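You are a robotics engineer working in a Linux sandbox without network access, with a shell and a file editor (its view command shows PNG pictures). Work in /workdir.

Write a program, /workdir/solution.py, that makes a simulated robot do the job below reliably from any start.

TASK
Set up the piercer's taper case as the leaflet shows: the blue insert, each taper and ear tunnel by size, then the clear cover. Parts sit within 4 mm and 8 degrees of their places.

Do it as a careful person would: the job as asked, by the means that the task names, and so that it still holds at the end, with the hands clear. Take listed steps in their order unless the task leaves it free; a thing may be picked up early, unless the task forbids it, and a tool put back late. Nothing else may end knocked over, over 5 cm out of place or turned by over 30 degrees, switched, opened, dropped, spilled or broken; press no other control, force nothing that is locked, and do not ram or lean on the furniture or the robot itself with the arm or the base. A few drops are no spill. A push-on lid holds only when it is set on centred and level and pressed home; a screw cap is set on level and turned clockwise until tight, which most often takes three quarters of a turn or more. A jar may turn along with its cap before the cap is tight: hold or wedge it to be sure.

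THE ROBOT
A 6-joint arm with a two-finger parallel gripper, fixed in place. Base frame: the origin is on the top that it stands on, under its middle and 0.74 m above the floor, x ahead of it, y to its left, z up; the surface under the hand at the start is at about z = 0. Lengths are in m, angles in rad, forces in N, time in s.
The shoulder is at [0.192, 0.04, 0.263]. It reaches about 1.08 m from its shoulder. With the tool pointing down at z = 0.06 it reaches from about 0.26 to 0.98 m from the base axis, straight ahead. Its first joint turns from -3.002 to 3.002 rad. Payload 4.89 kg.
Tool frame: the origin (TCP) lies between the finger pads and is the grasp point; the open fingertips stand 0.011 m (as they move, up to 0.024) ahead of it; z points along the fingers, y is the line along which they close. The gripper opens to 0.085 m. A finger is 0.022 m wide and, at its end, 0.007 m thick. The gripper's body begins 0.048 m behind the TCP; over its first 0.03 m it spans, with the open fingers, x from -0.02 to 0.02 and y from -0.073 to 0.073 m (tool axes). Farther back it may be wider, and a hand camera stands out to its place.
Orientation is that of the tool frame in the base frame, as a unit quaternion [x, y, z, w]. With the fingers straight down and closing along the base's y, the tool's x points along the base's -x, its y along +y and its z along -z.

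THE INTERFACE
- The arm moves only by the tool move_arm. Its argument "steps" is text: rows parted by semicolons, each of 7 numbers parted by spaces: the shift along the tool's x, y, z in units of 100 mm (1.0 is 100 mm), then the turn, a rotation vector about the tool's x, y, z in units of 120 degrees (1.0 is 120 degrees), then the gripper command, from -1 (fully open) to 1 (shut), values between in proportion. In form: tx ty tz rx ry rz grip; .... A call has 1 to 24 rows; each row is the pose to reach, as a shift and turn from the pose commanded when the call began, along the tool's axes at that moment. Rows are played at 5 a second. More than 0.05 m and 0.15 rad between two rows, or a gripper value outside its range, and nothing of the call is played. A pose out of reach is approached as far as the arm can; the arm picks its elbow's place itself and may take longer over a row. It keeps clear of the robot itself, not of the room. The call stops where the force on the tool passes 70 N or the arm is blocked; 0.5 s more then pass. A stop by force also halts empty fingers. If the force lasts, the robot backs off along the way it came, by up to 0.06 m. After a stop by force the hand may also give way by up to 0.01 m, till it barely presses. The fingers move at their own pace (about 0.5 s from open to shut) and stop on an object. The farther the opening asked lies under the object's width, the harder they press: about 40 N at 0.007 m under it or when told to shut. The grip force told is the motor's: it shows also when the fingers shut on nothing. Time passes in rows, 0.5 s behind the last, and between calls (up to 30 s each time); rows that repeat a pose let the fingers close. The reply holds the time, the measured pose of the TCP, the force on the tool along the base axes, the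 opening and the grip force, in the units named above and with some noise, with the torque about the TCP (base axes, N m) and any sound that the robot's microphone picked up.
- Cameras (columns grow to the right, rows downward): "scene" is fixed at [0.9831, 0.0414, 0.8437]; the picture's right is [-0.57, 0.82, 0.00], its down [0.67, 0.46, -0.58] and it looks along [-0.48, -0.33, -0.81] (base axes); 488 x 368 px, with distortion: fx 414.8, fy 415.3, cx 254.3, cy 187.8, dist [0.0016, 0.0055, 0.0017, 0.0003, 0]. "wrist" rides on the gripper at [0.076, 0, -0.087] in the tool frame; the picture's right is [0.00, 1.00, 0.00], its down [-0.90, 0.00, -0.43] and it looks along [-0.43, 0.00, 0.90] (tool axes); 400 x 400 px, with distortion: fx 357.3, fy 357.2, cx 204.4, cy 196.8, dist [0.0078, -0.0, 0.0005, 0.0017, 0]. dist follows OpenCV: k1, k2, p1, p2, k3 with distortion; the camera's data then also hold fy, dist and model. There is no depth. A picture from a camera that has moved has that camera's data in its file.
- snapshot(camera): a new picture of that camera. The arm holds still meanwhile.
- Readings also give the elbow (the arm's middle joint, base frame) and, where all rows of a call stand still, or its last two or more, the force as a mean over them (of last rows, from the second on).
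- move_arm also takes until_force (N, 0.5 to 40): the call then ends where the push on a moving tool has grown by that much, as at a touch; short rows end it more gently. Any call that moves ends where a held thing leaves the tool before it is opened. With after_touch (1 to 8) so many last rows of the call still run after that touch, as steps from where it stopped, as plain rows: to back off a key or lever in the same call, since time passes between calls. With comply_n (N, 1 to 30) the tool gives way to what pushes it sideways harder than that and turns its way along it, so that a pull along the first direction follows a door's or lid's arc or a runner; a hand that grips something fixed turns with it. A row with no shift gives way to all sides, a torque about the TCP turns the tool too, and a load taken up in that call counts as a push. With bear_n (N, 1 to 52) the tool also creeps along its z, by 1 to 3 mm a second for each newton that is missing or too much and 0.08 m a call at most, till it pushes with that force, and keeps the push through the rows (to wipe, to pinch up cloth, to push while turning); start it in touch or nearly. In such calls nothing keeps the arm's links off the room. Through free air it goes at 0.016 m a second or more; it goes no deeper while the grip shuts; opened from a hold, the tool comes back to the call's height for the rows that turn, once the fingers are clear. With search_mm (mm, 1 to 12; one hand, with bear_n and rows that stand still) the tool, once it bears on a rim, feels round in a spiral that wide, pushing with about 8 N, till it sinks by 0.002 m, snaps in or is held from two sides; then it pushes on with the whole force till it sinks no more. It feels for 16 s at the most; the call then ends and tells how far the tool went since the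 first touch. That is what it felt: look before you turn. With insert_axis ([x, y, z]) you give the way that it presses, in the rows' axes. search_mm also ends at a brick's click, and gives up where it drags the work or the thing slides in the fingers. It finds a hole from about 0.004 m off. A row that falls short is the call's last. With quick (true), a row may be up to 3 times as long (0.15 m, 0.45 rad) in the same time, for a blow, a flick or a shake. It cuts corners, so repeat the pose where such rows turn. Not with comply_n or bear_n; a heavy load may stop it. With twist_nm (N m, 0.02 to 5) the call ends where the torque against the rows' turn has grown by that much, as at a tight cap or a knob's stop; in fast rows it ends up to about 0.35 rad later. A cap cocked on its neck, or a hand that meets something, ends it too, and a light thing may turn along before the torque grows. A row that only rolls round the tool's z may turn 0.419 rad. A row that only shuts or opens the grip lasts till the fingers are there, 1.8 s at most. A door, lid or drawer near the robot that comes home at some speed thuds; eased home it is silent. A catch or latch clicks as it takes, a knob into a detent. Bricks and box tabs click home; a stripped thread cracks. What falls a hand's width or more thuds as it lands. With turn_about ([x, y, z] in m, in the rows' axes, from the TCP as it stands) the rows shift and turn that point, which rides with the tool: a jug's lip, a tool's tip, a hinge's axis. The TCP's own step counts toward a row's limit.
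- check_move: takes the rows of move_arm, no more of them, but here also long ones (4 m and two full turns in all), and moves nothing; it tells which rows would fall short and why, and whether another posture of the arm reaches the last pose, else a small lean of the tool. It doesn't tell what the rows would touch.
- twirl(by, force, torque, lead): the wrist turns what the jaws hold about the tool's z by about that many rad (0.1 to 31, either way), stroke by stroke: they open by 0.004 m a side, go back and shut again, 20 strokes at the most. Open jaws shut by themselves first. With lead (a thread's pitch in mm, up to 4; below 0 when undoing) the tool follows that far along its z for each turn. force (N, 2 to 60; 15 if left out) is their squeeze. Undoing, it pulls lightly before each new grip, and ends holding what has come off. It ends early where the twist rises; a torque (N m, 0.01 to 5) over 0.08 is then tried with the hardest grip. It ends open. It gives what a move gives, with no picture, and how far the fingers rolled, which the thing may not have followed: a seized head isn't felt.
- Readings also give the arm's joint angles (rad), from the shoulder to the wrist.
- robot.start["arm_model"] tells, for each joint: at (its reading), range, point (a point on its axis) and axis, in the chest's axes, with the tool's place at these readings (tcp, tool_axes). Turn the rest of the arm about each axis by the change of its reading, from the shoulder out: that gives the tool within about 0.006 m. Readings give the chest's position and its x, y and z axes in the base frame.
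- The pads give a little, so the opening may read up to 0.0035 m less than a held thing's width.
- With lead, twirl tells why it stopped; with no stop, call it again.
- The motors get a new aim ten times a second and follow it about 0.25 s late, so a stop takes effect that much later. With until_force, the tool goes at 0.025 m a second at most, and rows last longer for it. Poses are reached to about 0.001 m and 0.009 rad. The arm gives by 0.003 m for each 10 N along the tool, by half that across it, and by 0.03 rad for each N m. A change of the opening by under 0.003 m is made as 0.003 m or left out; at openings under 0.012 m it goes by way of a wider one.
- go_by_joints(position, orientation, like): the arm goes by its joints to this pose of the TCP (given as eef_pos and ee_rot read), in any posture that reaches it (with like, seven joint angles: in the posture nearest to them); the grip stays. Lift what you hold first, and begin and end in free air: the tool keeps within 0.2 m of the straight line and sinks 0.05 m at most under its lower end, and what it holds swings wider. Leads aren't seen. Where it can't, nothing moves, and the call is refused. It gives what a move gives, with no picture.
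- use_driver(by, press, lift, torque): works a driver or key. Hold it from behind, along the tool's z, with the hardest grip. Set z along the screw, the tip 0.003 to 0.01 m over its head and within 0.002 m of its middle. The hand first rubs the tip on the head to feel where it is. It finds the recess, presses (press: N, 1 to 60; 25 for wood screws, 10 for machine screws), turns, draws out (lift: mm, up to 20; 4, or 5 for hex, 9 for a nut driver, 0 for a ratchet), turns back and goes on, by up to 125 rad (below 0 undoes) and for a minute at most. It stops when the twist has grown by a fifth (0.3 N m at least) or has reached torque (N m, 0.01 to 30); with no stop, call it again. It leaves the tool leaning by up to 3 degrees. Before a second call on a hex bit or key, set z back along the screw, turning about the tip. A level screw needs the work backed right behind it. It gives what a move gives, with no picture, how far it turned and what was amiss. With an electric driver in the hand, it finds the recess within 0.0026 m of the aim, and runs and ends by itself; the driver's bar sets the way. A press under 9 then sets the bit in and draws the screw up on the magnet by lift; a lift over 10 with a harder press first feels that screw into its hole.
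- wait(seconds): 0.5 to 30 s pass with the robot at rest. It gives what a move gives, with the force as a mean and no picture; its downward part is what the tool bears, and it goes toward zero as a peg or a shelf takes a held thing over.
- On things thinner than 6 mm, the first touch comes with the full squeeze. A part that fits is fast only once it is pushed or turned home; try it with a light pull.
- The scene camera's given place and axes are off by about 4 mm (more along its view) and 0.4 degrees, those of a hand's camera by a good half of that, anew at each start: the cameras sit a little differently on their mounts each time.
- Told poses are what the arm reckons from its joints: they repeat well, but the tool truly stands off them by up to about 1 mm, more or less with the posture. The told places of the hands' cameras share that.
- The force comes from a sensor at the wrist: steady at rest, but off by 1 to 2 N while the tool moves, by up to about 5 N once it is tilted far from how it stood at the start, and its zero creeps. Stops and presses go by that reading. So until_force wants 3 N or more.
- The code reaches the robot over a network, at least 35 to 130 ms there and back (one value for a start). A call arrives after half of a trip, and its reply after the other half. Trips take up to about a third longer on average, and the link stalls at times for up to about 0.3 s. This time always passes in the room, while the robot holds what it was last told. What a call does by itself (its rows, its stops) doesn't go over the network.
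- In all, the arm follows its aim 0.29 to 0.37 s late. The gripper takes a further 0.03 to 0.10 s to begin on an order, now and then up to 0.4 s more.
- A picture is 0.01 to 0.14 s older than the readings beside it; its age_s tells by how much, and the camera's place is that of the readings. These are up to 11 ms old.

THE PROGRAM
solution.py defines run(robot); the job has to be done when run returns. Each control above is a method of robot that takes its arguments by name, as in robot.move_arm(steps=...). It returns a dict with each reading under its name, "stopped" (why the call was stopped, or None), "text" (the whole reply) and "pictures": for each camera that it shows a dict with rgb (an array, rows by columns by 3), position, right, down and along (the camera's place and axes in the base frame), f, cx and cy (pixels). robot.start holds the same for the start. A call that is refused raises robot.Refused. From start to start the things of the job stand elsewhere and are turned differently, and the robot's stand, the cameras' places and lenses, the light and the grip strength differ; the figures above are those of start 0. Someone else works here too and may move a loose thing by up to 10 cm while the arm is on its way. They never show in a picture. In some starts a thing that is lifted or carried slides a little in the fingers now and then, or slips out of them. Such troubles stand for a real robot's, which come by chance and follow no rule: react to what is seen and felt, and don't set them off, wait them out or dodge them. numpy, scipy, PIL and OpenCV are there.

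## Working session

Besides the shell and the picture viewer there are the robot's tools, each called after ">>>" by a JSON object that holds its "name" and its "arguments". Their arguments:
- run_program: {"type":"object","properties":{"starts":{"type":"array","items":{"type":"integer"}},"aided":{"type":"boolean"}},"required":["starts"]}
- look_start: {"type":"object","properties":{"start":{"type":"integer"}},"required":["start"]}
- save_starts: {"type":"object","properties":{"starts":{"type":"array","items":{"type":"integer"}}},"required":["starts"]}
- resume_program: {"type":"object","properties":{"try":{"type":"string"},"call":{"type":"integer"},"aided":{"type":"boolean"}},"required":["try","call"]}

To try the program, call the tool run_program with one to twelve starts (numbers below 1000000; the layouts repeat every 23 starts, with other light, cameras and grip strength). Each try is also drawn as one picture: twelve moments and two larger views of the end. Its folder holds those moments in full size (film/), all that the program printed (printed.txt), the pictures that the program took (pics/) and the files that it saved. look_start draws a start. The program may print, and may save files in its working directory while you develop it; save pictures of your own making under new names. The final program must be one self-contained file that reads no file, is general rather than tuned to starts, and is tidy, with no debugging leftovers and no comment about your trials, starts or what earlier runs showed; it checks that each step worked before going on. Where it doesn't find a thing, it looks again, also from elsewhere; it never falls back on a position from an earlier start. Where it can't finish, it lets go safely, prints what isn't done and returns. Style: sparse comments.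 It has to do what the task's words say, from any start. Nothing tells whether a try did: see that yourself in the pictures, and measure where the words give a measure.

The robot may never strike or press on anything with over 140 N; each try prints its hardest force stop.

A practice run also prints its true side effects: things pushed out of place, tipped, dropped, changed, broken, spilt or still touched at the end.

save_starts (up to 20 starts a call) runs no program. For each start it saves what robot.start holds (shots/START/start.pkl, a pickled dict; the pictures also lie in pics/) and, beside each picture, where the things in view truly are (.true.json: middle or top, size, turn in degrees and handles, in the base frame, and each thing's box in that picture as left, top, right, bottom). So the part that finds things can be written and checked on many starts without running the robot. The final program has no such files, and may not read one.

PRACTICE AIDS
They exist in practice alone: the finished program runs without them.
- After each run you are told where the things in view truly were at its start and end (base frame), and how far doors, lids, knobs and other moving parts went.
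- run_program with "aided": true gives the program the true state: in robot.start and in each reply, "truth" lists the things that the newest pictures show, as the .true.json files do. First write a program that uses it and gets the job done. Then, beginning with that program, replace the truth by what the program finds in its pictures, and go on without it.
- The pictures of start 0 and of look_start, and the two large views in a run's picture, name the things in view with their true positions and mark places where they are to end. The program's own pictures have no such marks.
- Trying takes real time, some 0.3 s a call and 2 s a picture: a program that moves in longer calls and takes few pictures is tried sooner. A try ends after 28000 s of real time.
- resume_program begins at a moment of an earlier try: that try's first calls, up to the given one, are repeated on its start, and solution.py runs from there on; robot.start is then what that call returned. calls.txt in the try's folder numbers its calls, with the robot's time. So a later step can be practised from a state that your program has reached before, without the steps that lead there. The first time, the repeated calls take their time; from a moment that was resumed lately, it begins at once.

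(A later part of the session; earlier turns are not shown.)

```bash
cd /workdir && cat src/e_fit.py src/f_find.py src/g_plan.py
```

```text
# ---------------------------------------------------------------- fitting a shape to pictures

Fit = namedtuple("Fit", "frame quality")


class Trace:
    """A shape's edges as one view should show them."""

    def __init__(self, shape, frame, view):
        camera = view.camera
        edges = shape.edges(frame.inv()(camera.p))
        self.view, self.image, self.kinds = view, view.layer(shape.tint), edges.kinds
        self.points = frame(edges.points)
        normals = unit(np.cross(edges.tangents @ frame.R.T, self.points - camera.p))
        self.normals = normals * np.sign(np.sum(normals * (edges.outward @ frame.R.T), 1, keepdims=True))
        flat = self.normals @ camera.R[:, :2]
        self.across = unit(flat)
        self.pixel = (self.points - camera.p) @ camera.R[:, 2] * np.linalg.norm(flat, axis=1) / view.f
        self.pixels = view.project(self.points)
        self.shown = view.shows(self.pixels)

    def respond(self, pixels):
        """How plainly each edge shows at these pixels; 1 is plain."""
        span = np.where(self.kinds >= LINE, np.maximum(1.8, 1.5 * MM / (np.abs(self.pixel) + 1e-6)), 1.2)
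        inner, middle, outer = (cv2.remap(self.image, (pixels + (k * span)[:, None] * self.across).astype(np.float32),
                                          None, cv2.INTER_LINEAR) for k in (-1, 0, 1))
        inside, on, outside = (np.maximum(np.maximum(s[..., 1], s[..., 2]), s[..., 3]) for s in (inner, middle, outer))
        change = inner - outer
        return np.choose(self.kinds, [change[..., 0] / 0.6, np.linalg.norm(change[..., 1:], axis=-1) / 0.35,
                                      (outside - inside) / 0.2, (np.minimum(inside, outside) - on) / 0.15,
                                      (on - np.maximum(inside, outside)) / 0.15])

    def offsets(self, reach):
        """How far outward each edge really lies, and how sure that is."""
        steps = np.arange(-reach - 1, reach + 1.1, 0.33)[:, None]
        response = self.respond(self.pixels + steps[..., None] * self.across)
        best = np.argmax(np.tanh(response / 2) * np.exp(-0.3 * (steps / reach) ** 2), 0)
        top = response[best, np.arange(len(best))]
        share = np.maximum(response - 0.7 * top, 0) * (np.abs(steps - steps[best, 0]) < 1.5)
        offset = (share * steps).sum(0) / (share.sum(0) + 1e-9)
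        return offset, np.tanh(np.maximum(top, 0)) ** 2 * self.shown * (np.abs(offset) < reach)


def facing(views, shape, frame):
    return [view for view in views if view.shows(view.project(frame(shape.skin[::7]))).mean() > 0.15]


def slide(shape, frame, views, reach=0.0, step=1.5 * MM):
    """The best of all level shifts of a frame within reach."""
    steps = np.arange(-int(reach / step), int(reach / step) + 1) * step
    shifts = grid(steps, steps, [0.0])
    total, count = np.zeros(len(shifts)), 20.0
    for view in views:
        trace = Trace(shape, frame, view)
        pixels = view.project(trace.points + shifts[:, None])
        shown = view.shows(pixels)
        total, count = total + (np.tanh(trace.respond(pixels)) * shown).sum(1), count + shown.sum(1)
    best = np.argmax(total / count)
    return Fit(frame.moved(shifts[best]), (total / count)[best])


def refine(shape, seed, views, spread, axes=np.eye(3), reaches=(4, 3, 2, 1.5, 1.5), mount_spread=None):
    """Pulls a frame onto the edges in the views. Spread is how far it is free to shift (mm) and to
    turn (degrees) about the axes; with mount_spread the camera's seat is corrected along with it."""
    freedom = np.r_[spread, np.zeros(6) if mount_spread is None else mount_spread]
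    freedom = freedom * np.tile(np.repeat([MM, np.radians(1)], 3), 2)
    pivot = seed(shape.hull.mean(0))
    frame, change = seed, np.zeros(12)
    for reach in reaches if views else ():
        rows, misses, weights = [], [], []
        for view in views:
            trace, camera = Trace(shape, frame, view), view.camera
            offset, sure = trace.offsets(reach)
            n, points = trace.normals, trace.points
            rows.append(np.c_[n @ axes, np.cross(points - pivot, n) @ axes, -n @ camera.R,
                              -np.cross(points - camera.p, n) @ camera.R] * freedom / trace.pixel[:, None])
            misses.append(offset)
            weights.append(sure)
        J, miss, sure = map(np.concatenate, (rows, misses, weights))
        step, weight = np.zeros(12), sure
        for _ in range(4):
            step = np.linalg.solve(J.T * weight @ J + np.eye(12), J.T * weight @ miss - change)
            weight = sure / (1 + ((miss - J @ step) / (0.3 * reach)) ** 2)
        change += step
        shift, turn, _, _ = (change * freedom).reshape(4, 3)
        turn = rot(axes @ turn)
        frame = Frame(pivot + axes @ shift + turn @ (seed.p - pivot), turn @ seed.R)
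        if mount_spread is not None:
            _, _, shift, turn = (step * freedom).reshape(4, 3)
            views[0].optics.mount = views[0].optics.mount @ Frame(shift, rot(turn))
    return slide(shape, frame, views)


def best_of(fits):
    return max(fits, key=lambda fit: fit.quality, default=Fit(None, -1.0))


def calibrate(shape, frame, views):
    """Finds the camera's seat from views of one thing with the wrist rolled differently."""
    optics, seen, turns = views[0].optics, [], np.radians([0, -0.8, 0.8, -1.6, 1.6])
    for view in views:
        tries = [frame.moved(z * MM * UP, turn * UP) for z in range(-9, 10, 3) for turn in turns]
        rough = best_of(slide(shape, start, [view], 14 * MM, 1.2 * MM) for start in tries)
        seen.append(refine(shape, rough.frame, [view], (2, 2, 3, 0, 0, 1)).frame)
        frame, turns = Frame(frame.p, seen[-1].R), [0.0]
    rows = np.concatenate([np.c_[np.eye(3)[:, :2], -view.seat.R] for view in views])
    both = np.linalg.lstsq(rows, np.concatenate([own.p - frame.p for own in seen]), rcond=None)[0]
    optics.mount = optics.mount.moved(both[2:])
    return refine(shape, frame.moved(np.r_[both[:2], 0]), views, (3, 3, 0, 0, 0, 1),
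                  reaches=(3, 3, 2, 2, 1.5, 1.5), mount_spread=[2] * 3 + [0.2] * 3)


# ---------------------------------------------------------------- finding things

LEVEL = np.array([1, 1, 0, 0, 0, 1])
FREE = np.array([3, 3, 2, 8, 8, 8])


def standing(place, z, yaw=0.0):
    return Frame(np.r_[place[:2], z], spin(yaw))


def tilt(frame):
    return np.arccos(np.clip(frame.R[2, 2], -1, 1))


def block_seeds(shape, views, count):
    """Where the shape's pattern matches the chart best."""
    image = shape.chart(views)
    half = int((np.hypot(*shape.high[:2]) + 0.02) / CELL)
    steps = np.arange(-half, half + 1) * CELL
    wanted, unwanted = shape.pattern(np.dstack(np.meshgrid(steps, steps)))
    pattern = blur((wanted / wanted.sum() - unwanted / unwanted.sum()).astype(np.float32), 0.8)
    best, yaws = np.full_like(image, -9), np.zeros_like(image)
    for yaw in shape.turns:
        turned = cv2.warpAffine(pattern, cv2.getRotationMatrix2D((half, half), -np.degrees(yaw), 1), pattern.shape)
        score = cv2.filter2D(image, -1, turned, borderType=cv2.BORDER_CONSTANT)
        yaws[score > best] = yaw
        best = np.maximum(best, score)
    return [standing(CHART_PLACES[cell], 0, yaws[cell]) for cell in peaks(best, count, 0.03)]


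def settle_block(shape, seed, views, reach, turns=(0,)):
    views = facing(views, shape, seed)
    rough = best_of(slide(shape, seed.moved(0, np.radians(turn) * UP), views, reach) for turn in turns)
    return refine(shape, rough.frame, views, 3 * LEVEL)


def round_seeds(shape, views, lying, area):
    """Spots of the shape's colour; for steel, dark spots or a standing taper's dark rings."""
    height = shape.width / 2 if lying else shape.middle + 3 * MM
    radius, ringed = shape.width / 2 / CELL, isinstance(shape, Taper)
    if shape.steel:
        image = chart(views, lambda view: view.darkness(7 if ringed else 21).clip(0, 0.6), [height])
    else:
        image = chart(views, lambda view: view.layer(shape.tint)[..., 0].clip(0, 1), [height])
    if shape.steel and ringed and not lying:
        r = np.hypot(*np.mgrid[-15:16, -15:16])
        ring, beyond = np.exp(-(r - radius) ** 2), (r > 1.5 * radius) & (r < 15)
        score = cv2.filter2D(image, -1, ring / ring.sum() - beyond / beyond.sum())
    else:
        score = blur(image, 0.7 * radius) - (1 + shape.steel) * blur(image, 2 * radius)
    return [CHART_PLACES[cell] for cell in peaks(score * area, 8, 0.02) if score[cell] > 0.005]


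def resting(shape, place, floor, lean=0.0, yaw=0.0):
    """The shape with its middle over a place, leaning that much toward yaw, and touching the floor."""
    R = spin(yaw) @ rot([0, lean, 0])
    return Frame(np.r_[place[:2] - shape.middle * R[:2, 2], floor - (shape.hull @ R[2]).min()], R)


def settle_round(shape, place, views, floors, reach, lying):
    if isinstance(shape, Taper):
        leans = [(np.pi / 2, yaw) for yaw in np.arange(32) * np.pi / 16] if lying else [(0, 0)]
    elif lying:
        leans = [(np.pi / 2, yaw) for yaw in np.arange(8) * np.pi / 8]
    else:
        leans = [(0, 0)] + [(0.4, yaw) for yaw in np.arange(6) * np.pi / 3]
    seeds = [resting(shape, place, floor, *lean) for floor in floors for lean in leans]
    views = facing(views, shape, seeds[0])
    rough = sorted((slide(shape, seed, views, reach, max(1.5 * MM, reach / 9)) for seed in seeds),
                   key=lambda fit: -fit.quality)
    fit = best_of(refine(shape, fit.frame, views, FREE, reaches=(3, 2, 2, 1.5, 1.5))
                  for fit in rough[:3] if fit.quality > 0.1)
    if fit.frame is None:
        return fit
    if tilt(fit.frame) < 0.6:
        floor = min(floors, key=lambda z: abs(z - fit.frame.p[2]))
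        plumb = refine(shape, standing(fit.frame(shape.middle * UP), floor), views, 2 * LEVEL)
        propped = len(floors) > 1 and tilt(fit.frame) > 0.14
        fit = plumb if plumb.quality > fit.quality - (0.03 if propped else 0.12) else fit
    if shape.steel and isinstance(shape, Taper):
        clutter = np.mean([slide(shape, fit.frame.moved(4 * MM * aside), views).quality for aside in spokes(8)])
        return Fit(fit.frame, fit.quality - clutter)
    return fit


# ---------------------------------------------------------------- planning

COMPASS = np.arange(24) * np.pi / 12
BOTH_WAYS = np.array([0, np.pi])
STAND = np.array([[-0.1, -0.22, 0], [0.137, 0.22, 0.05]])
TRUNK = np.array([[-0.03, -0.09, 0], [0.15, 0.09, 0.35]])
ROBOT_SKIN = np.r_[box_skin(*STAND, 0.01), box_skin(*TRUNK, 0.02)]
HAND_CAMERA = np.array([0.076, 0, -0.087])
PAD = 11 * MM
PADS = np.concatenate([corners(*box) for box in hand_boxes(0.02)[:2]])


def slack_yaw(p):
    """The yaw at which the wrist is not wound."""
    return heading(p) - np.arcsin(0.13 / max(np.hypot(*p[:2]), 0.15))


def winding(pose):
    return wrap(pose.yaw - slack_yaw(pose.p))


def unwound(pose):
    return pose._replace(yaw=slack_yaw(pose.p) + winding(pose))


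def putting(point, place, yaw, lean):
    """The pose that puts a point of the tool frame at a place."""
    return Pose(place - Pose(np.zeros(3), yaw, lean).frame(point), yaw, lean)


class Room:
    """What the arm has to keep clear of, with the hand opened so far and perhaps a load in it."""

    def __init__(self, kinematics, skins, ceiling, opening, load=None, held=None):
        self.kinematics, self.ceiling = kinematics, ceiling
        self.low_levels = [load.carry, 0.105] if load else []
        self.tree = KDTree(np.concatenate([ROBOT_SKIN, *skins]))
        boxes = hand_boxes(opening)
        self.solids = [(Frame(np.zeros(3), np.eye(3)), boxes)]
        self.corners = np.concatenate([corners(*box) for box in boxes])
        self.behind_pads = self.corners[16:]
        if load:
            self.solids.append((held, np.array([[load.hull.min(0), load.hull.max(0)]])))
            self.corners = np.r_[self.corners, held(load.hull)]

    def height(self, pose):
        return pose.frame(self.corners)[:, 2].min()

    def lifted(self, pose, level=None):
        return pose.raised(pose.p[2] - self.height(pose) + (level or self.ceiling))

    def hand_gap(self, pose):
        frame = pose.frame
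        near = self.tree.data[self.tree.query_ball_point(frame([0, 0, -0.03]), 0.21)]
        near = near[near[:, 2] > self.height(pose) - MM]
        gap = frame(self.behind_pads)[:, 2].min()
        for place, boxes in self.solids:
            local = (frame @ place).inv()(near)
            outside = np.maximum(boxes[:, :1] - local, local - boxes[:, 1:])
            gap = (np.linalg.norm(outside.clip(0), axis=2) + outside.max(2).clip(None, 0)).min(initial=gap)
        return gap

    def arm_gaps(self, poses):
        """For each pose the room left round the forearm and wrist, or -1 where it is out of reach."""
        ok, joints = self.kinematics.solve(poses)
        links = [joints[:, i] + share * (joints[:, i + 1] - joints[:, i])
                 for i, share in ((2, 0.5), (2, 0.75), (2, 1), (3, 1), (4, 0.5))]
        return np.where(ok, np.minimum(self.tree.query(links)[0], np.array(links)[..., 2]).min(0) - 0.06, -1)

    def choose(self, options, least, ample):
        """The best of (cost, pose) that can be come down to from above, or None; a gap under ample costs more."""
        options = sorted(((cost, unwound(pose)) for cost, pose in options), key=lambda option: option[0])
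        best, lowest = None, np.inf
        for i in range(0, len(options), 100):
            costs, poses = zip(*options[i:i + 100])
            if costs[0] >= lowest:
                break
            tops = [self.lifted(pose) for pose in poses]
            gaps = self.arm_gaps([*poses, *tops]).reshape(2, -1).min(0)
            for cost, pose, top, gap in zip(costs, poses, tops, gaps):
                for step in [pose, *between([pose, top], 0.012, 1)]:
                    gap = min(gap, self.hand_gap(step)) if gap >= least and cost < lowest else -1
                    total = cost + 3 * max(0, 1 - gap / ample)
                    if gap < least or total >= lowest:
                        break
                else:
                    best, lowest = pose, total
        return best

    def route(self, start, goal):
        """A free way from above one pose to above another, or None. A load is kept low where there is room."""
        low = [(0.015, level) for level in self.low_levels]
        for least, level in [*low, *grid([0.015, 0.003], self.ceiling + np.array([0, 0.06, 0.18]))]:
            a, b = self.lifted(start, level), self.lifted(goal, level)
            middle = (a.p + b.p) / 2
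            hub = np.r_[0.62 * unit(middle[:2] + [0.05, 0.1]), middle[2]]
            vias = [[], [b._replace(p=a.p)], [a._replace(p=b.p)], [a._replace(p=hub), b._replace(p=hub)]]
            for via in vias[:3 if level < self.ceiling else 4]:
                poses = between([a, *via, b], 0.012, 0.15)
                if all(self.height(pose) > 0.025 and self.hand_gap(pose) > least for pose in poses):
                    if self.arm_gaps(poses).min() > least:
                        return [a, *via, b]
        return None


def viewpoints(target, height, slant, yaw):
    """Poses from which the hand camera sees a target at that height, slant and yaw, or nearly so."""
    for turn, lean, higher in grid(wrap(COMPASS), [0, -0.17, 0.17, 0.35], [0, 0.05, 0.1]):
        eye = target + (height + higher) * (UP - np.tan(slant + lean) * spin(yaw + turn)[:, 0])
        yield abs(turn) + 4 * abs(lean) + 15 * higher, putting(HAND_CAMERA, eye, yaw + turn, lean)


def upright_lean(shape, held):
    """The tool's lean at which what it holds stands upright."""
    lean = np.arctan2(-held.R[0, 2], -held.R[2, 2])
    return (lean + 2.1) % np.pi - 2.1 if isinstance(shape, Tunnel) else lean


def grips(shape, frame):
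    """The ways to take a thing, the better first: the width between the jaws, and poses with their costs."""
    if not shape.round:
        yield shape.width, grasps(shape, frame, heading(frame.R[:, 0]) + BOTH_WAYS, [shape.middle], -2 * MM)
    elif tilt(frame) < 0.15:
        yield shape.width, grasps(shape, frame, COMPASS, [shape.middle], -2 * MM)
    else:
        yaws = heading(frame.R[:, 2]) + BOTH_WAYS
        stations = np.arange(8 * MM, shape.length - 0.015, 4 * MM) if isinstance(shape, Taper) else [shape.middle]
        yield shape.width, grasps(shape, frame, yaws, stations, 2 * MM if tilt(frame) > 1 else -2 * MM)
        if isinstance(shape, Tunnel):
            width = shape.length if tilt(frame) > 1 else shape.width
            yield width, grasps(shape, frame, yaws + np.pi / 2, stations, -2 * MM)


def grasps(shape, frame, yaws, stations, overlap):
    """Poses that grip a thing at stations along its axis, with the pads reaching past the axis by overlap."""
    floor = frame(shape.hull)[:, 2].min()
    below = shape.middle - shape.tips + (0.01 if tilt(frame) > 1 else 0)
    for station, yaw, lean, higher in grid(stations, yaws, np.radians(np.r_[-35:36:5]), np.r_[0:11:2] * MM):
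        point = frame(station * UP)
        height = max(floor + 1.5 * MM, point[2] - below) + higher + PAD * (abs(np.sin(lean)) + np.cos(lean))
        if (height - point[2]) * np.cos(lean) < PAD - overlap:
            pose = putting([0, 0, fingertip(shape.width) - PAD], np.r_[point[:2], height], yaw, lean)
            upright = upright_lean(shape, pose.frame.inv() @ frame)
            awkward = 2 * abs(lean) + abs(upright) + 6 * max(0, -1.05 - upright, upright - 0.6)
            yield awkward + 400 * higher + 100 * abs(station - shape.middle), pose


def gripped(shape, held):
    """A thing's frame in the tool frame once the jaws have centred and squared it."""
    middle = held(shape.middle * UP) * [1, 0, 1]
    if abs(held.R[1, 2]) > 0.7:
        return Frame(middle - shape.middle * held.R[:, 2], held.R)
    z = unit(held.R[:, 2] * [1, 0, 1])
    y = np.array([0, 1.0 if shape.round else np.sign(held.R[1, 1]), 0])
    held = Frame(middle - shape.middle * z, np.c_[np.cross(y, z), y, z])
    if abs(np.arctan2(-z[0], -z[2]) - upright_lean(shape, held)) > 1:
        return held @ Frame(shape.length * UP, rot([0, np.pi, 0]))
    return held


def setting(shape, held, goal, yaw):
    """The pose near a yaw that brings a held thing to its goal."""
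    lean = upright_lean(shape, held)
    if not shape.round:
        turn = heading(goal.R[:, 0]) - heading((Pose(0, yaw, lean).frame.R @ held.R)[:, 0])
        yaw += wrap(2 * turn) / 2 if isinstance(shape, Cover) else wrap(turn)
    return putting(held.p, goal.p, yaw, lean)


def set_downs(shape, held, spots):
    """Poses that put a held thing on the bare top: upright if that can be done, else lying."""
    middle = held(shape.middle * UP)
    load = np.r_[held(shape.hull), PADS] - middle
    leans = upright_lean(shape, held) + np.pi / 24 * np.r_[-24:25]
    for lean in leans[(leans > -1.4) & (leans < 0.8)]:
        hand = Pose(np.zeros(3), 0, lean).frame
        slant = tilt(hand @ held)
        cost = 6 * slant if slant < shape.steady else 8 + 6 * abs(slant - np.pi / 2) + abs(lean)
        height = -hand(load)[:, 2].min()
        for far, spot in spots:
            for yaw in COMPASS[::2]:
                pose = putting(middle, np.r_[spot, height], yaw, lean)
                yield cost + far + 0.1 * abs(winding(pose)), pose
```

```bash
cd /workdir && cat src/z_dev.py; ls runs | tail -15; cat rep.py; cat mkresume.py
```

```text
# ======== dev logging
import pickle as _pk, time as _time, functools as _ft, traceback as _tb
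_LOG = open('log.txt', 'w')
np.set_printoptions(precision=1, suppress=True, linewidth=200)
_S = dict(calls=0, truth={}, job=None, depth=0, shots=[])
def log(*a):
    print(f"[{_S['calls']}]" + ' ' * _S['depth'], *a, file=_LOG, flush=True)
def _key(t):
    n = t['name']; w = round(t['size'][0] * 1000)
    return {'taper': f'{w-2} mm taper', 'ear tunnel': f'{w-4} mm ear tunnel', 'taper case': 'case', 'taper insert': 'insert', 'case cover': 'cover', 'drip board': 'board', 'drying rack': 'rack'}.get(n, n)
def _note(r):
    for t in r.get('truth', []) or []:
        k = _key(t); old = _S['truth'].get(k)
        if old and any(w in k for w in ('taper','tunnel','case','cover','rack','board','insert','leaflet')) and np.linalg.norm(np.subtract(old['centre'], t['centre'])) > 0.0025 and not (_S['job'] and _S['job'].load and _S['job'].load.name == k):
            log('TRUTH', k, 'moved', old['centre'], '->', t['centre'], 'tilt', t['tilt'])
        _S['truth'][k] = t
class _Robot:
    def __init__(s, r): s.r = r; s.start = r.start; s.Refused = r.Refused; _note(r.start)
    def __getattr__(s, n):
        def f(**k):
            _S['calls'] += 1; r = getattr(s.r, n)(**k); _note(r); _S['forces'] = _S.get('forces', [])[-3:] + [r.get('contact_force')]
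            if n == 'snapshot':
                j = _S['job']
                _S['shots'].append(dict(call=_S['calls'], pic=r['pictures'][k['camera']], tool=tuple(j.arm.tool), width=j.arm.width, mount=tuple(j.optics.mount), truth=dict(_S['truth']), stack=[x.name for x in _tb.extract_stack()][-8:-1],
                    grip=j.load and tuple(j.grip), placed=[t.name for t in j.things if t.placed], opening=j.arm.opening, spots=j.spots, load=j.load and j.load.name, held=j.load and tuple(j.held), frames={t.name: tuple(t.frame) for t in j.things if t.frame is not None}))
            elif n == 'check_move':
                if 'fall short' in r['text']: log('CHECK', r['text'][:200])
            elif r.get('stopped') and 'as much as was asked' in r['stopped']: pass
            elif r.get('stopped') or 'out of reach' in r['text'] or not r['text'].startswith('time'):
                log('STOP', r.get('stopped'), '|', [l for l in r['text'].split('\n') if 'reach' in l], 'F', r.get('contact_force'), 'T', r.get('wrist_torque'))
            if 'sound' in r['text'] or 'heard' in r['text']: log('SOUND', [l for l in r['text'].split('\n') if 'sound' in l or 'heard' in l])
            return r
        return f
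def _fr(thing, f):
    if f is None: return 'None'
    sh = thing.shape; top = sh.length if sh.round else sh.hull[:, 2].max(); c = f(top / 2 * UP)
    s = f"({c[0]*1e3:.1f},{c[1]*1e3:.1f},{c[2]*1e3:.1f}) " + (f"tilt {np.degrees(tilt(f)):.0f}" if sh.round else f"yaw {np.degrees(heading(f.R[:,0])):.1f} tilt {np.degrees(tilt(f)):.1f}")
    t = _S['truth'].get(thing.name)
    if t: s += f" err {(c - t['centre'])*1e3} true " + (f"tilt {t['tilt']}" if sh.round else f"yaw {t['yaw']} tilt {t['tilt']}")
    return s
def _po(p): return f"({p.p[0]*1e3:.1f},{p.p[1]*1e3:.1f},{p.p[2]*1e3:.1f}) yaw {np.degrees(p.yaw):.0f} lean {np.degrees(p.lean):.0f}"
def _wrap(cls, name, after=None, enter=False):
    if not hasattr(cls, name): return
    old = getattr(cls, name)
    def new(self, *a, **k):
        if enter: log(name, *[x.name for x in a if isinstance(x, Thing)], f"t={_S['job'].arm.reading['time']} cpu={_time.process_time():.0f}"); _S['depth'] += 1
        try: r = old(self, *a, **k)
        except Trouble as e:
            if not getattr(e, 'told', 0): e.told = 1; log('TROUBLE in', name, ':', e, f"w {_S['job'].arm.width*1e3:.1f} at", _S['job'].arm.tool.p * 1e3)
            raise
        finally:
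            if enter: _S['depth'] -= 1
        if after: after(self, r, *a, **k)
        return r
    setattr(cls, name, new)
for _n in ('install', 'take_stock', 'review', 'pick', 'place', 'survey'): _wrap(Job, _n, None, True)
_wrap(Job, 'set_down')
_wrap(Job, 'way_to', lambda j, r, *a: (j.load or not r) and log('way', r and (len(r), f'level {j.room(j.arm.width, held=j.held).height(r[-1])*1e3:.0f}')))
_wrap(Job, 'locate', lambda j, r, t, *a: log('located', t.name, _fr(t, t.frame)))
_wrap(Job, 'settle', lambda j, r, t, *a: t.guide and log(' settle', t.name, f'q {r.quality:.2f}', _fr(t, r.frame)))
_wrap(Job, 'calibrate', lambda j, r: log('calibrated', r, j.optics.mount.p * 1e3, _fr(j.case, j.case.frame)))
_wrap(Job, 'tuck', lambda j, r, s: log('tucked', j.arm.reading['contact_force'], j.arm.reading['wrist_torque']))
_wrap(Job, 'release', lambda j, r: log('released'))
_wrap(Job, 'seated', lambda j, r, t, *a: log('seated', t.name, r, f"q {_S['fit'].quality:.2f}", _fr(t, t.frame), 'off', (t.goal.inv() @ t.frame).p * 1e3))
_wrap(Job, 'choose', lambda j, r, room, o, least, ample: least < 0.01 and (log('chose', _po(r), f'gap {room.hand_gap(r)*1e3:.1f}') if r else log('chose nothing')))
_wrap(Arm, 'press', lambda a, r, p, f: log('press', f, f'{r*1e3:.1f}', _S['forces'][-2:]))
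_wrap(Arm, 'feel', lambda a, r, pose, f, *x, **k: (f < 5 or r > .0015) and log('feel', f, 'off', (a.tool.p - pose.p) * 1e3, 'mrad', rotvec(pose.frame.R.T @ a.tool.R) * 1e3, 'F', a.reading['contact_force'], 'T', a.reading['wrist_torque']))
_wrap(Arm, 'set_opening', lambda a, r, o: log(f'opening {o*1e3:.1f} -> {a.width*1e3:.1f}', a.reading['grasp_force']))
_refine = refine
def refine(*a, **k):
    _S['fit'] = _refine(*a, **k); return _S['fit']
def _held(j): return f"{j.held.p*1e3} lean {np.degrees(upright_lean(j.load.shape, j.held)):.1f}"
_wrap(Job, 'track', lambda j, r, t, *a: log('track', t.name, r, f"q {_S['fit'].quality:.2f}", _fr(t, t.frame)))
_wrap(Job, 'check_hold', lambda j, r, *a: log('hold', f"slid {(j.held.p - j.grip.p)[2]*1e3:.1f}", _held(j), f'w {j.arm.width*1e3:.1f}', _fr(j.load, j.arm.tool @ j.held)))
_search = Job.search
def _s(self, thing, *a, **k):
    for fit in _search(self, thing, *a, **k):
        log('search', thing.name, f'q {fit.quality:.2f}', _fr(thing, fit.frame), f'cpu={_time.process_time():.0f}'); yield fit
Job.search = _s
_init = Job.__init__
def _i(self, robot): _S['job'] = self; _init(self, robot)
Job.__init__ = _i
_run = run
def run(robot):
    try: (_resumed if '_resumed' in globals() else _run)(_Robot(robot))
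    except BaseException:
        log(_tb.format_exc()); raise
    finally:
        log('end', _S['job'].arm.reading['time'], f'cpu={_time.process_time():.0f}'); _pk.dump(_S['shots'], open('shots.pkl', 'wb'))
019_start17
019_start2
019_start21
020_start15
020_start16
020_start17
020_start2
020_start22
020_start23
020_start25
020_start26
020_start28
020_start29
020_start35
020_start8
# usage: rep.py NNN : trouble lines of a batch
import sys,glob,re
for d in sorted(glob.glob(f'/workdir/runs/{sys.argv[1]}_*')):
    L=open(d+'/log.txt').read().split('\n'); cur=''; out=[]
    for l in L:
        m=re.search(r'install (.*) t=',l)
        if m: cur=m.group(1)
        if re.search(r'TROUBLE|way None|Error|STOP (?!.*left the tool)',l): out.append(f'   {cur}: '+re.sub(r' +',' ',l)[:150])
    print(d.split('/')[-1],[l for l in L if '] end' in l],[re.search(r'press \S+ (\S+)',l).group(1) for l in L if ' press ' in l]); print('\n'.join(out[:int(sys.argv[2]) if len(sys.argv)>2 else 8]))
# usage: mkresume.py runtag snapshotcall bodyfile ; resume at call snapshotcall-1 (a move)
import sys,pickle,glob,base64,subprocess,numpy as np
tag,call,body=sys.argv[1],int(sys.argv[2]),open(sys.argv[3]).read()
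from dev import shots,rundir
X=shots(tag); x=[x for x in X if x['call']==call][0]
st=pickle.load(open('/workdir/shots/0/start.pkl','rb'))
L=lambda f:[np.asarray(a).tolist() for a in f]
x0=[y for y in X if y.get('spots') is not None]; x0=(x0 or X)[0]; feet=L([x0['frames']['rack'].inv()(x0['frames'][f'{10+2*i} mm taper'].p) for i in range(6)]) if 'rack' in x0['frames'] else []
state=dict(feet=feet,frames={k:L(f) for k,f in x['frames'].items()},mount=L(x['mount']),casts=L(X[0]['view'].optics.casts[:12]),load=x['load'],held=x['held'] and L(x['held']),
  placed=x.get('placed',[]),opening=x.get('opening',x['width']-.008 if x['load'] else x['width']),spots=L(x['spots']) if x.get('spots') is not None else None,model=st['arm_model'],pic={k:np.asarray(st['pictures']['wrist'][k]).tolist() for k in ('position','right','down','along')})
subprocess.run(['./build.sh'])
open('solution.py','a').write(f'''
_STATE = {state!r}
def _resumed(robot):
    F = lambda f: Frame(*map(np.array, f)); s = _STATE
    robot.start = dict(robot.start, arm_model=s['model'], pictures=dict(wrist=s['pic'])); _S['calls'] = {call-1}
    j = Job(robot); j.optics.mount = F(s['mount']); j.optics.casts = s['casts']; j.arm.opening = s['opening']; j.spots = np.array(s['spots'])
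    for t in j.things:
        t.frame = F(s['frames'][t.name]) if t.name in s['frames'] else None; t.placed = t.name in s['placed']
        if t.name == s["load"]: j.load, j.held, j.grip, j.arm.hold = t, F(s["held"]), F(s["held"]), j.arm.width
    T = {{t.name: t for t in j.things}}; a = j.arm
    if j.rack.frame is not None: j.rack.shape.add_cups(np.array(s['feet']))
    j.take_stock = lambda: None
    if j.insert.placed: j.case.shape = LinedCase()
''' + ''.join('    '+l+'\n' for l in body.split('\n')))
print('resume',rundir(tag).split('/')[-1],'at',call-1)
```

```bash
cd /workdir && grep -n "install cover" runs/020_start23/log.txt | head; awk '/install cover/{f=1} f' runs/020_start23/log.txt | grep -v "settle\|search" | cut -c1-230 | head -110
```

```text
350:[507] install cover t=976.2 cpu=75
390:[533] install cover t=1019.8 cpu=78
[507] install cover t=976.2 cpu=75
[513]  located cover (269.9,-366.7,58.0) yaw -0.7 tilt 0.0 err [-0.1  0.3  0. ] true yaw 179.0 tilt 0
[513]  pick cover t=988.7 cpu=75
[513]   chose (269.9,-366.7,125.0) yaw -1 lean 0 gap 114.5
[516]   track cover True q 0.55 (270.8,-366.8,58.0) yaw -0.6 tilt 0.0 err [0.8 0.2 0. ] true yaw 179.0 tilt 0
[519]   opening 0.0 -> 16.1 37.8
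[519]  place cover t=998.4 cpu=75
[519]   chose (568.5,-204.5,129.6) yaw -6 lean -0 gap 118.8
[519]   way (2, 'level 105')
[520]   STOP stopped in row 4: the held thing left the tool; the commanded pose is now the measured one | [] F [-0.8, -0.6, -1.6] T [0.08, -0.12, -0.01]
[520]   TROUBLE in place : the load slipped w 0.0 at [ 270.9 -366.8  202.5]
[521] opening 14.0 -> 14.0 0.1
[521] released
[521] review t=1001.2 cpu=75
[527]  located case (568.2,-204.1,7.0) yaw 174.2 tilt 0.0 err [0.2 0.9 0. ] true yaw 174.0 tilt 0
[533]  track insert True q 0.60 (565.5,-227.2,11.5) yaw 174.5 tilt 0.0 err [-0.5 -0.2 -0.5] true yaw 174.0 tilt 0
[533]  seated 10 mm taper True q 0.55 (652.9,-235.6,38.7) tilt 1 err [-0.1  0.4 -0.3] true tilt 0 off [0.2 0.5 0. ]
[533]  track insert True q 0.61 (565.5,-227.2,11.5) yaw 174.5 tilt 0.0 err [-0.5 -0.2 -0.5] true yaw 174.0 tilt 0
[533]  seated 12 mm taper True q 0.48 (621.1,-232.2,40.2) tilt 1 err [0.1 0.8 0.2] true tilt 0 off [0.  0.4 0.2]
[533]  track insert True q 0.61 (565.5,-227.2,11.5) yaw 174.5 tilt 0.0 err [-0.5 -0.2 -0.5] true yaw 174.0 tilt 0
[533]  seated 14 mm taper True q 0.43 (587.3,-229.1,41.5) tilt 1 err [ 0.3 -0.1 -0.5] true tilt 0 off [0.3 0.5 0.1]
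[533]  track insert True q 0.61 (565.5,-227.2,11.5) yaw 174.5 tilt 0.0 err [-0.5 -0.2 -0.5] true yaw 174.0 tilt 0
[533]  seated 16 mm taper True q 0.34 (552.4,-225.6,42.8) tilt 1 err [ 0.4  0.4 -0.2] true tilt 0 off [ 0.4  0.4 -0. ]
[533]  track insert True q 0.61 (565.5,-227.2,11.5) yaw 174.5 tilt 0.0 err [-0.5 -0.2 -0.5] true yaw 174.0 tilt 0
[533]  seated 18 mm taper True q 0.47 (516.8,-221.2,44.3) tilt 1 err [-0.2  0.8 -0.7] true tilt 0 off [ 0.3 -1.   0. ]
[533]  track insert True q 0.61 (565.5,-227.2,11.5) yaw 174.5 tilt 0.0 err [-0.5 -0.2 -0.5] true yaw 174.0 tilt 0
[533]  seated 20 mm taper True q 0.56 (479.2,-217.1,45.6) tilt 0 err [-0.8 -0.1 -0.4] true tilt 0 off [ 1.  -1.7 -0.1]
[533]  track case True q 0.82 (568.0,-204.4,7.0) yaw 174.2 tilt 0.0 err [ 0.   0.6 -0. ] true yaw 174.0 tilt 0
[533]  seated 10 mm ear tunnel True q 0.74 (657.8,-190.2,12.1) tilt 2 err [-0.2 -0.2  0.1] true tilt 0 off [0.1 1.  0.1]
[533]  track case True q 0.81 (568.0,-204.4,7.0) yaw 174.2 tilt 0.0 err [ 0.   0.6 -0. ] true yaw 174.0 tilt 0
[533]  seated 12 mm ear tunnel True q 0.69 (625.7,-186.3,12.2) tilt 2 err [0.7 0.7 0.2] true tilt 0 off [0.4 0.4 0.2]
[533]  track case True q 0.81 (568.0,-204.4,7.0) yaw 174.2 tilt 0.0 err [ 0.   0.6 -0. ] true yaw 174.0 tilt 0
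[533]  seated 14 mm ear tunnel True q 0.61 (592.5,-182.8,12.1) tilt 1 err [0.5 0.2 0.1] true tilt 0 off [-0.2  0.3  0.1]
[533]  track case True q 0.81 (568.0,-204.4,7.0) yaw 174.2 tilt 0.0 err [ 0.   0.6 -0. ] true yaw 174.0 tilt 0
[533]  seated 16 mm ear tunnel True q 0.60 (558.0,-179.8,12.2) tilt 1 err [-0.   0.2  0.2] true tilt 0 off [-0.5  0.7  0.2]
[533]  track case True q 0.81 (568.0,-204.4,7.0) yaw 174.2 tilt 0.0 err [ 0.   0.6 -0. ] true yaw 174.0 tilt 0
[533]  seated 18 mm ear tunnel True q 0.60 (521.8,-175.2,12.1) tilt 1 err [-0.2  0.8  0.1] true tilt 0 off [ 0.1 -0.3  0.1]
[533]  track case True q 0.81 (568.0,-204.4,7.0) yaw 174.2 tilt 0.0 err [ 0.   0.6 -0. ] true yaw 174.0 tilt 0
[533]  seated 20 mm ear tunnel True q 0.55 (485.4,-172.0,12.1) tilt 1 err [0.4 0.  0.1] true tilt 0 off [-0.4  0.2  0.1]
[533] install cover t=1019.8 cpu=78
[539]  located cover (269.6,-378.9,58.0) yaw -3.3 tilt 0.0 err [0.6 0.1 0. ] true yaw 177.0 tilt 0
[539]  pick cover t=1031.5 cpu=78
[539]   chose (269.6,-378.9,125.0) yaw -3 lean 0 gap 114.5
[542]   track cover True q 0.54 (270.2,-379.1,58.0) yaw -3.3 tilt 0.0 err [ 1.2 -0.1  0. ] true yaw 177.0 tilt 0
[545]   opening 0.0 -> 16.1 37.8
[545]  place cover t=1041.6 cpu=78
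[545]   chose (567.7,-204.4,129.0) yaw -6 lean 0 gap 118.2
[545]   way (2, 'level 105')
[550]   hold slid 0.0 [ -0.3   0.  125. ] lean 0.0 w 16.1 (567.3,-204.5,163.1) yaw -5.7 tilt 0.4 err [1.3 0.5 0.1] true yaw 174.0 tilt 0
[550]   track case True q 0.73 (568.1,-204.0,7.0) yaw 174.1 tilt 0.0 err [ 0.1  1.  -0. ] true yaw 174.0 tilt 0
[552]   hold slid -0.0 [ -0.3   0.  125. ] lean 0.0 w 16.1 (568.6,-204.6,106.4) yaw -5.7 tilt 0.3 err [1.6 0.4 0.4] true yaw 174.0 tilt 0
[552]   track case True q 0.70 (568.3,-204.2,7.0) yaw 174.1 tilt 0.0 err [ 0.3  0.8 -0. ] true yaw 174.0 tilt 0
[558]   tucked [-0.8, -0.4, -2.2] [0.03, 0.11, -0.02]
[559]   feel 4 off [-0.2  0.3  6.4] mrad [ 2.5 10.  -0.1] F [-1.3, -0.5, -2.7] T [0.1, -0.06, 0.01]
[561]   press 10 4.0 [[1.6, -0.2, 12.3], [1.3, -1.9, -2.6]]
[563]   hold slid 0.0 [ -0.3   0.  125. ] lean 0.0 w 16.1 (567.3,-204.4,106.8) yaw -5.7 tilt 0.2 err [ 2.3  0.6 -0.2] true yaw 174.0 tilt 2
[563]   track case True q 0.70 (567.3,-204.3,7.0) yaw 174.1 tilt 0.0 err [ 0.3  0.7 -0. ] true yaw 174.0 tilt 0
[569]   tucked [3.3, -2.0, -4.6] [0.04, -0.38, 0.05]
[570]   feel 4 off [1.  0.4 5.1] mrad [-4.3 -5.7 -0.8] F [0.9, -0.9, -3.7] T [0.07, -0.25, 0.02]
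[572]   press 10 3.9 [[-1.4, 1.0, 13.6], [1.7, -1.1, -3.5]]
[574]   hold slid 0.0 [ -0.3   0.  125. ] lean 0.0 w 16.1 (566.3,-204.1,106.9) yaw -6.1 tilt 0.4 err [ 2.3  0.9 -0.1] true yaw 174.0 tilt 2
[574]   track case True q 0.71 (566.0,-203.9,7.0) yaw 173.9 tilt 0.0 err [ 0.   1.1 -0. ] true yaw 174.0 tilt 0
[580]   tucked [0.4, -1.3, -4.0] [0.2, -0.26, 0.01]
[581]   feel 4 off [0.6 0.4 3.8] mrad [ 4.2  3.9 -3.7] F [0.1, -1.2, -3.8] T [0.19, -0.22, 0.01]
[583]   press 10 3.5 [[-0.8, -0.5, 12.0], [-0.3, -1.0, -3.1]]
[585]   hold slid 0.0 [ -0.3   0.  125. ] lean 0.0 w 16.1 (566.0,-204.1,107.2) yaw -6.0 tilt 0.3 err [ 3.  -0.1 -0.8] true yaw 174.0 tilt 2
[585]   track case True q 0.71 (565.7,-203.8,7.0) yaw 173.9 tilt 0.0 err [ 0.7  1.2 -0. ] true yaw 174.0 tilt 0
[591]   tucked [2.6, -1.5, -3.8] [0.09, -0.37, 0.03]
[592]   feel 4 off [1.1 0.8 4.2] mrad [0.2 4.1 0. ] F [2.7, -1.6, -5.1] T [0.0, -0.46, -0.01]
[594]   press 10 3.5 [[-1.1, 1.0, 11.8], [2.9, -0.5, -4.0]]
[596]   hold slid -0.0 [ -0.3   0.  125. ] lean 0.0 w 16.1 (564.7,-203.8,107.1) yaw -6.3 tilt 0.4 err [ 2.7  0.2 -0.9] true yaw 174.0 tilt 2
[596]   track case True q 0.70 (563.1,-203.7,7.0) yaw 173.7 tilt 0.0 err [ 0.1  0.3 -0. ] true yaw 174.0 tilt 0
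[602]   tucked [0.3, -2.5, -3.4] [-0.09, -0.13, 0.01]
[603]   feel 4 off [1.3 0.4 4. ] mrad [-1.9  2.2 -3.1] F [0.4, -1.7, -4.5] T [-0.12, -0.33, 0.11]
[605]   press 10 3.5 [[-1.0, 0.8, 14.3], [1.6, -1.7, -1.5]]
[607]   hold slid -0.0 [ -0.3   0.  125. ] lean 0.0 w 16.1 (562.5,-203.3,107.3) yaw -6.5 tilt 0.3 err [ 2.5  0.7 -0.7] true yaw 173.0 tilt 2
[607]   track case True q 0.71 (562.2,-203.4,7.0) yaw 173.7 tilt 0.0 err [ 0.2  0.6 -0. ] true yaw 174.0 tilt 0
[613]   tucked [2.2, -0.2, -5.1] [0.11, -0.47, 0.18]
[614]   feel 4 off [0.4 0.  4.3] mrad [-0.2 -3.9  3. ] F [1.4, -0.8, -3.5] T [-0.02, -0.43, 0.07]
[616]   press 10 3.3 [[-0.2, 0.7, 14.3], [2.1, -1.0, -2.6]]
[618]   hold slid 0.0 [ -0.3  -0.  125. ] lean 0.0 w 16.1 (561.1,-202.9,106.9) yaw -6.3 tilt 0.6 err [ 2.1  0.1 -1.1] true yaw 174.0 tilt 2
[618]   track case True q 0.69 (560.2,-203.0,7.0) yaw 173.6 tilt 0.0 err [ 0.2  1.  -0. ] true yaw 174.0 tilt 0
[624]   tucked [-0.5, -0.7, -4.3] [0.09, -0.09, 0.01]
[625]   feel 4 off [0.1 0.4 1.2] mrad [  1.3 -12.   -5. ] F [-0.8, -1.0, -0.7] T [-0.11, -0.52, -0.03]
[627]   press 10 -0.9 [[-3.4, 1.0, 7.7], [-1.9, 0.1, 3.2]]
[628]   opening 22.1 -> 22.3 0.0
[629]   released
[631]  TRUTH 10 mm ear tunnel moved [0.658, -0.19, 0.012] -> [0.65, -0.19, 0.012] tilt 0
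[635]  track case True q 0.56 (560.2,-202.8,7.0) yaw 173.7 tilt 0.0 err [ 0.2  1.2 -0. ] true yaw 174.0 tilt 0
[635]  seated cover True q 0.60 (561.5,-202.5,62.0) yaw 173.7 tilt 0.0 err [0.5 0.5 0. ] true yaw 174.0 tilt 0 off [-1.3 -0.4  0. ]
[636] end 1222.9 cpu=80
```

```bash
cd /workdir && cp -r src src_v4 && cat ed.py && for s in 17 22 35; do grep -B4 "no longer where" runs/020_start$s/log.txt | cut -c1-200; done; grep -B3 -A12 "robot's body" runs/020_start29/log.txt | cut -c1-220 | head -40
```

```text
def sub(path, *pairs):
    s = open(path).read()
    for a, b in pairs:
        assert s.count(a) == 1, (path, a, s.count(a))
        s = s.replace(a, b)
    open(path, 'w').write(s)
[397]  track cover True q 0.51 (398.8,-403.2,58.0) yaw 177.8 tilt 0.0 err [-0.2 -0.2 -0. ] true yaw 178.0 tilt 0
[397]  pick 16 mm ear tunnel t=818.1 cpu=66
[397]   chose (393.5,-54.0,35.6) yaw 103 lean 30 gap 0.4
[400]   track 16 mm ear tunnel False q 0.28 (392.0,-47.8,9.8) tilt 88 err [-0.   0.2 -0.2] true tilt 90
[400]   TROUBLE in pick : the 16 mm ear tunnel is no longer where it was w 27.4 at [393.9 -54.1  65. ]
[458]  pick 14 mm ear tunnel t=954.5 cpu=93
[458]   chose (412.0,-62.4,25.4) yaw -195 lean 0 gap 15.1
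[460]   TRUTH 14 mm ear tunnel moved [0.412, -0.062, 0.008] -> [0.47, -0.056, 0.008] tilt 0
[461]   track 14 mm ear tunnel False q -0.00 (412.0,-62.4,8.0) tilt 0 err [-58.   -6.4   0. ] true tilt 0
[461]   TROUBLE in pick : the 14 mm ear tunnel is no longer where it was w 28.5 at [412.3 -62.2  61.9]
--
[545]  track cover True q 0.65 (423.2,-334.7,58.0) yaw 178.2 tilt 0.0 err [-0.8  0.3 -0. ] true yaw 178.0 tilt 0
[545]  pick 16 mm ear tunnel t=1130.5 cpu=102
[545]   chose (410.0,-24.8,26.9) yaw -171 lean 30 gap 14.1
[548]   track 16 mm ear tunnel False q 0.25 (403.7,-25.7,9.0) tilt 88 err [-0.3 -0.7 -0. ] true tilt 90
[548]   TROUBLE in pick : the 16 mm ear tunnel is no longer where it was w 30.9 at [410.2 -24.4  64. ]
[431]  track cover True q 0.73 (293.8,-452.5,58.0) yaw 92.1 tilt 0.0 err [-0.2 -0.5  0. ] true yaw -88.0 tilt 0
[431]  pick 20 mm ear tunnel t=861.9 cpu=64
[431]   chose (277.3,-71.8,27.6) yaw -210 lean 25 gap 15.3
[434]   track 20 mm ear tunnel False q 0.28 (272.7,-69.1,8.0) tilt 0 err [-0.3 -0.1  0. ] true tilt 0
[434]   TROUBLE in pick : the 20 mm ear tunnel is no longer where it was w 34.4 at [277.4 -71.8  60.9]
[333]  track cover True q 0.58 (277.4,-348.9,58.0) yaw 174.5 tilt 0.0 err [-0.6  1.1 -0. ] true yaw -5.0 tilt 0
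[333]  pick 14 mm ear tunnel t=681.9 cpu=53
[333]   chose (193.3,-174.4,27.7) yaw -75 lean -20 gap 10.4
[335]   STOP None | ["out of reach, approached as far as the arm can: row 18 (row 18: the arm would meet the robot's body; short by 0.006 m and 0.0 rad)"] F [1.0, -1.1, 0.0] T [0.12, 0.14, 0.04]
[335]   feel 6 off [-0.1 -0.4 17.9] mrad [-1.4  1.8 -1.9] F [1.0, -1.1, 0.0] T [0.12, 0.14, 0.04]
[335]   TROUBLE in pick : something is in the way w 28.5 at [ 193.2 -174.8   78.9]
[335] install 14 mm ear tunnel t=689.7 cpu=53
[345]   settle 14 mm ear tunnel q 0.81 (192.2,-170.0,8.0) tilt 0 err [-0.8  1.   0. ] true tilt 0
[345]  located 14 mm ear tunnel (192.2,-170.0,8.0) tilt 0 err [-0.8  1.   0. ] true tilt 0
[347]  track cover True q 0.69 (277.5,-349.0,58.0) yaw 174.6 tilt 0.0 err [-0.5  1.  -0. ] true yaw -5.0 tilt 0
[347]  pick 14 mm ear tunnel t=718.2 cpu=54
[347]   chose (195.3,-173.1,27.7) yaw -225 lean 20 gap 9.7
[350]   track 14 mm ear tunnel True q 0.58 (192.0,-170.1,8.0) tilt 0 err [-1.   0.9  0. ] true tilt 0
[353]   opening 0.0 -> 16.8 39.7
[353]  place 14 mm ear tunnel t=731.6 cpu=54
[353]   chose (617.4,-130.0,31.5) yaw -60 lean 20 gap 4.5
```

```bash
cd /workdir && grep -h "track .* True\|track .* False" runs/02*/log.txt runs/018*/log.txt | grep "tunnel\|taper" | sed -E 's/.*track [0-9]+ mm (.*) (True|False) q ([-0-9.]+).*/\1 \3/' | sort | awk '{k=$1; v=$NF; a[k]=a[k]" "v} END{for(k in a){n=split(a[k],b," "); s=""; for(i=1;i<=25;i++) s=s" "b[i]; print k,n,s}}'
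```

```text
ear 199  -0.00 0.01 0.15 0.16 0.22 0.23 0.25 0.25 0.25 0.26 0.28 0.28 0.28 0.31 0.33 0.34 0.36 0.37 0.38 0.39 0.40 0.41 0.41 0.42 0.43
taper 164  -0.00 0.20 0.24 0.26 0.26 0.28 0.28 0.28 0.30 0.31 0.33 0.33 0.35 0.35 0.36 0.36 0.37 0.38 0.38 0.39 0.39 0.40 0.40 0.40 0.41
```

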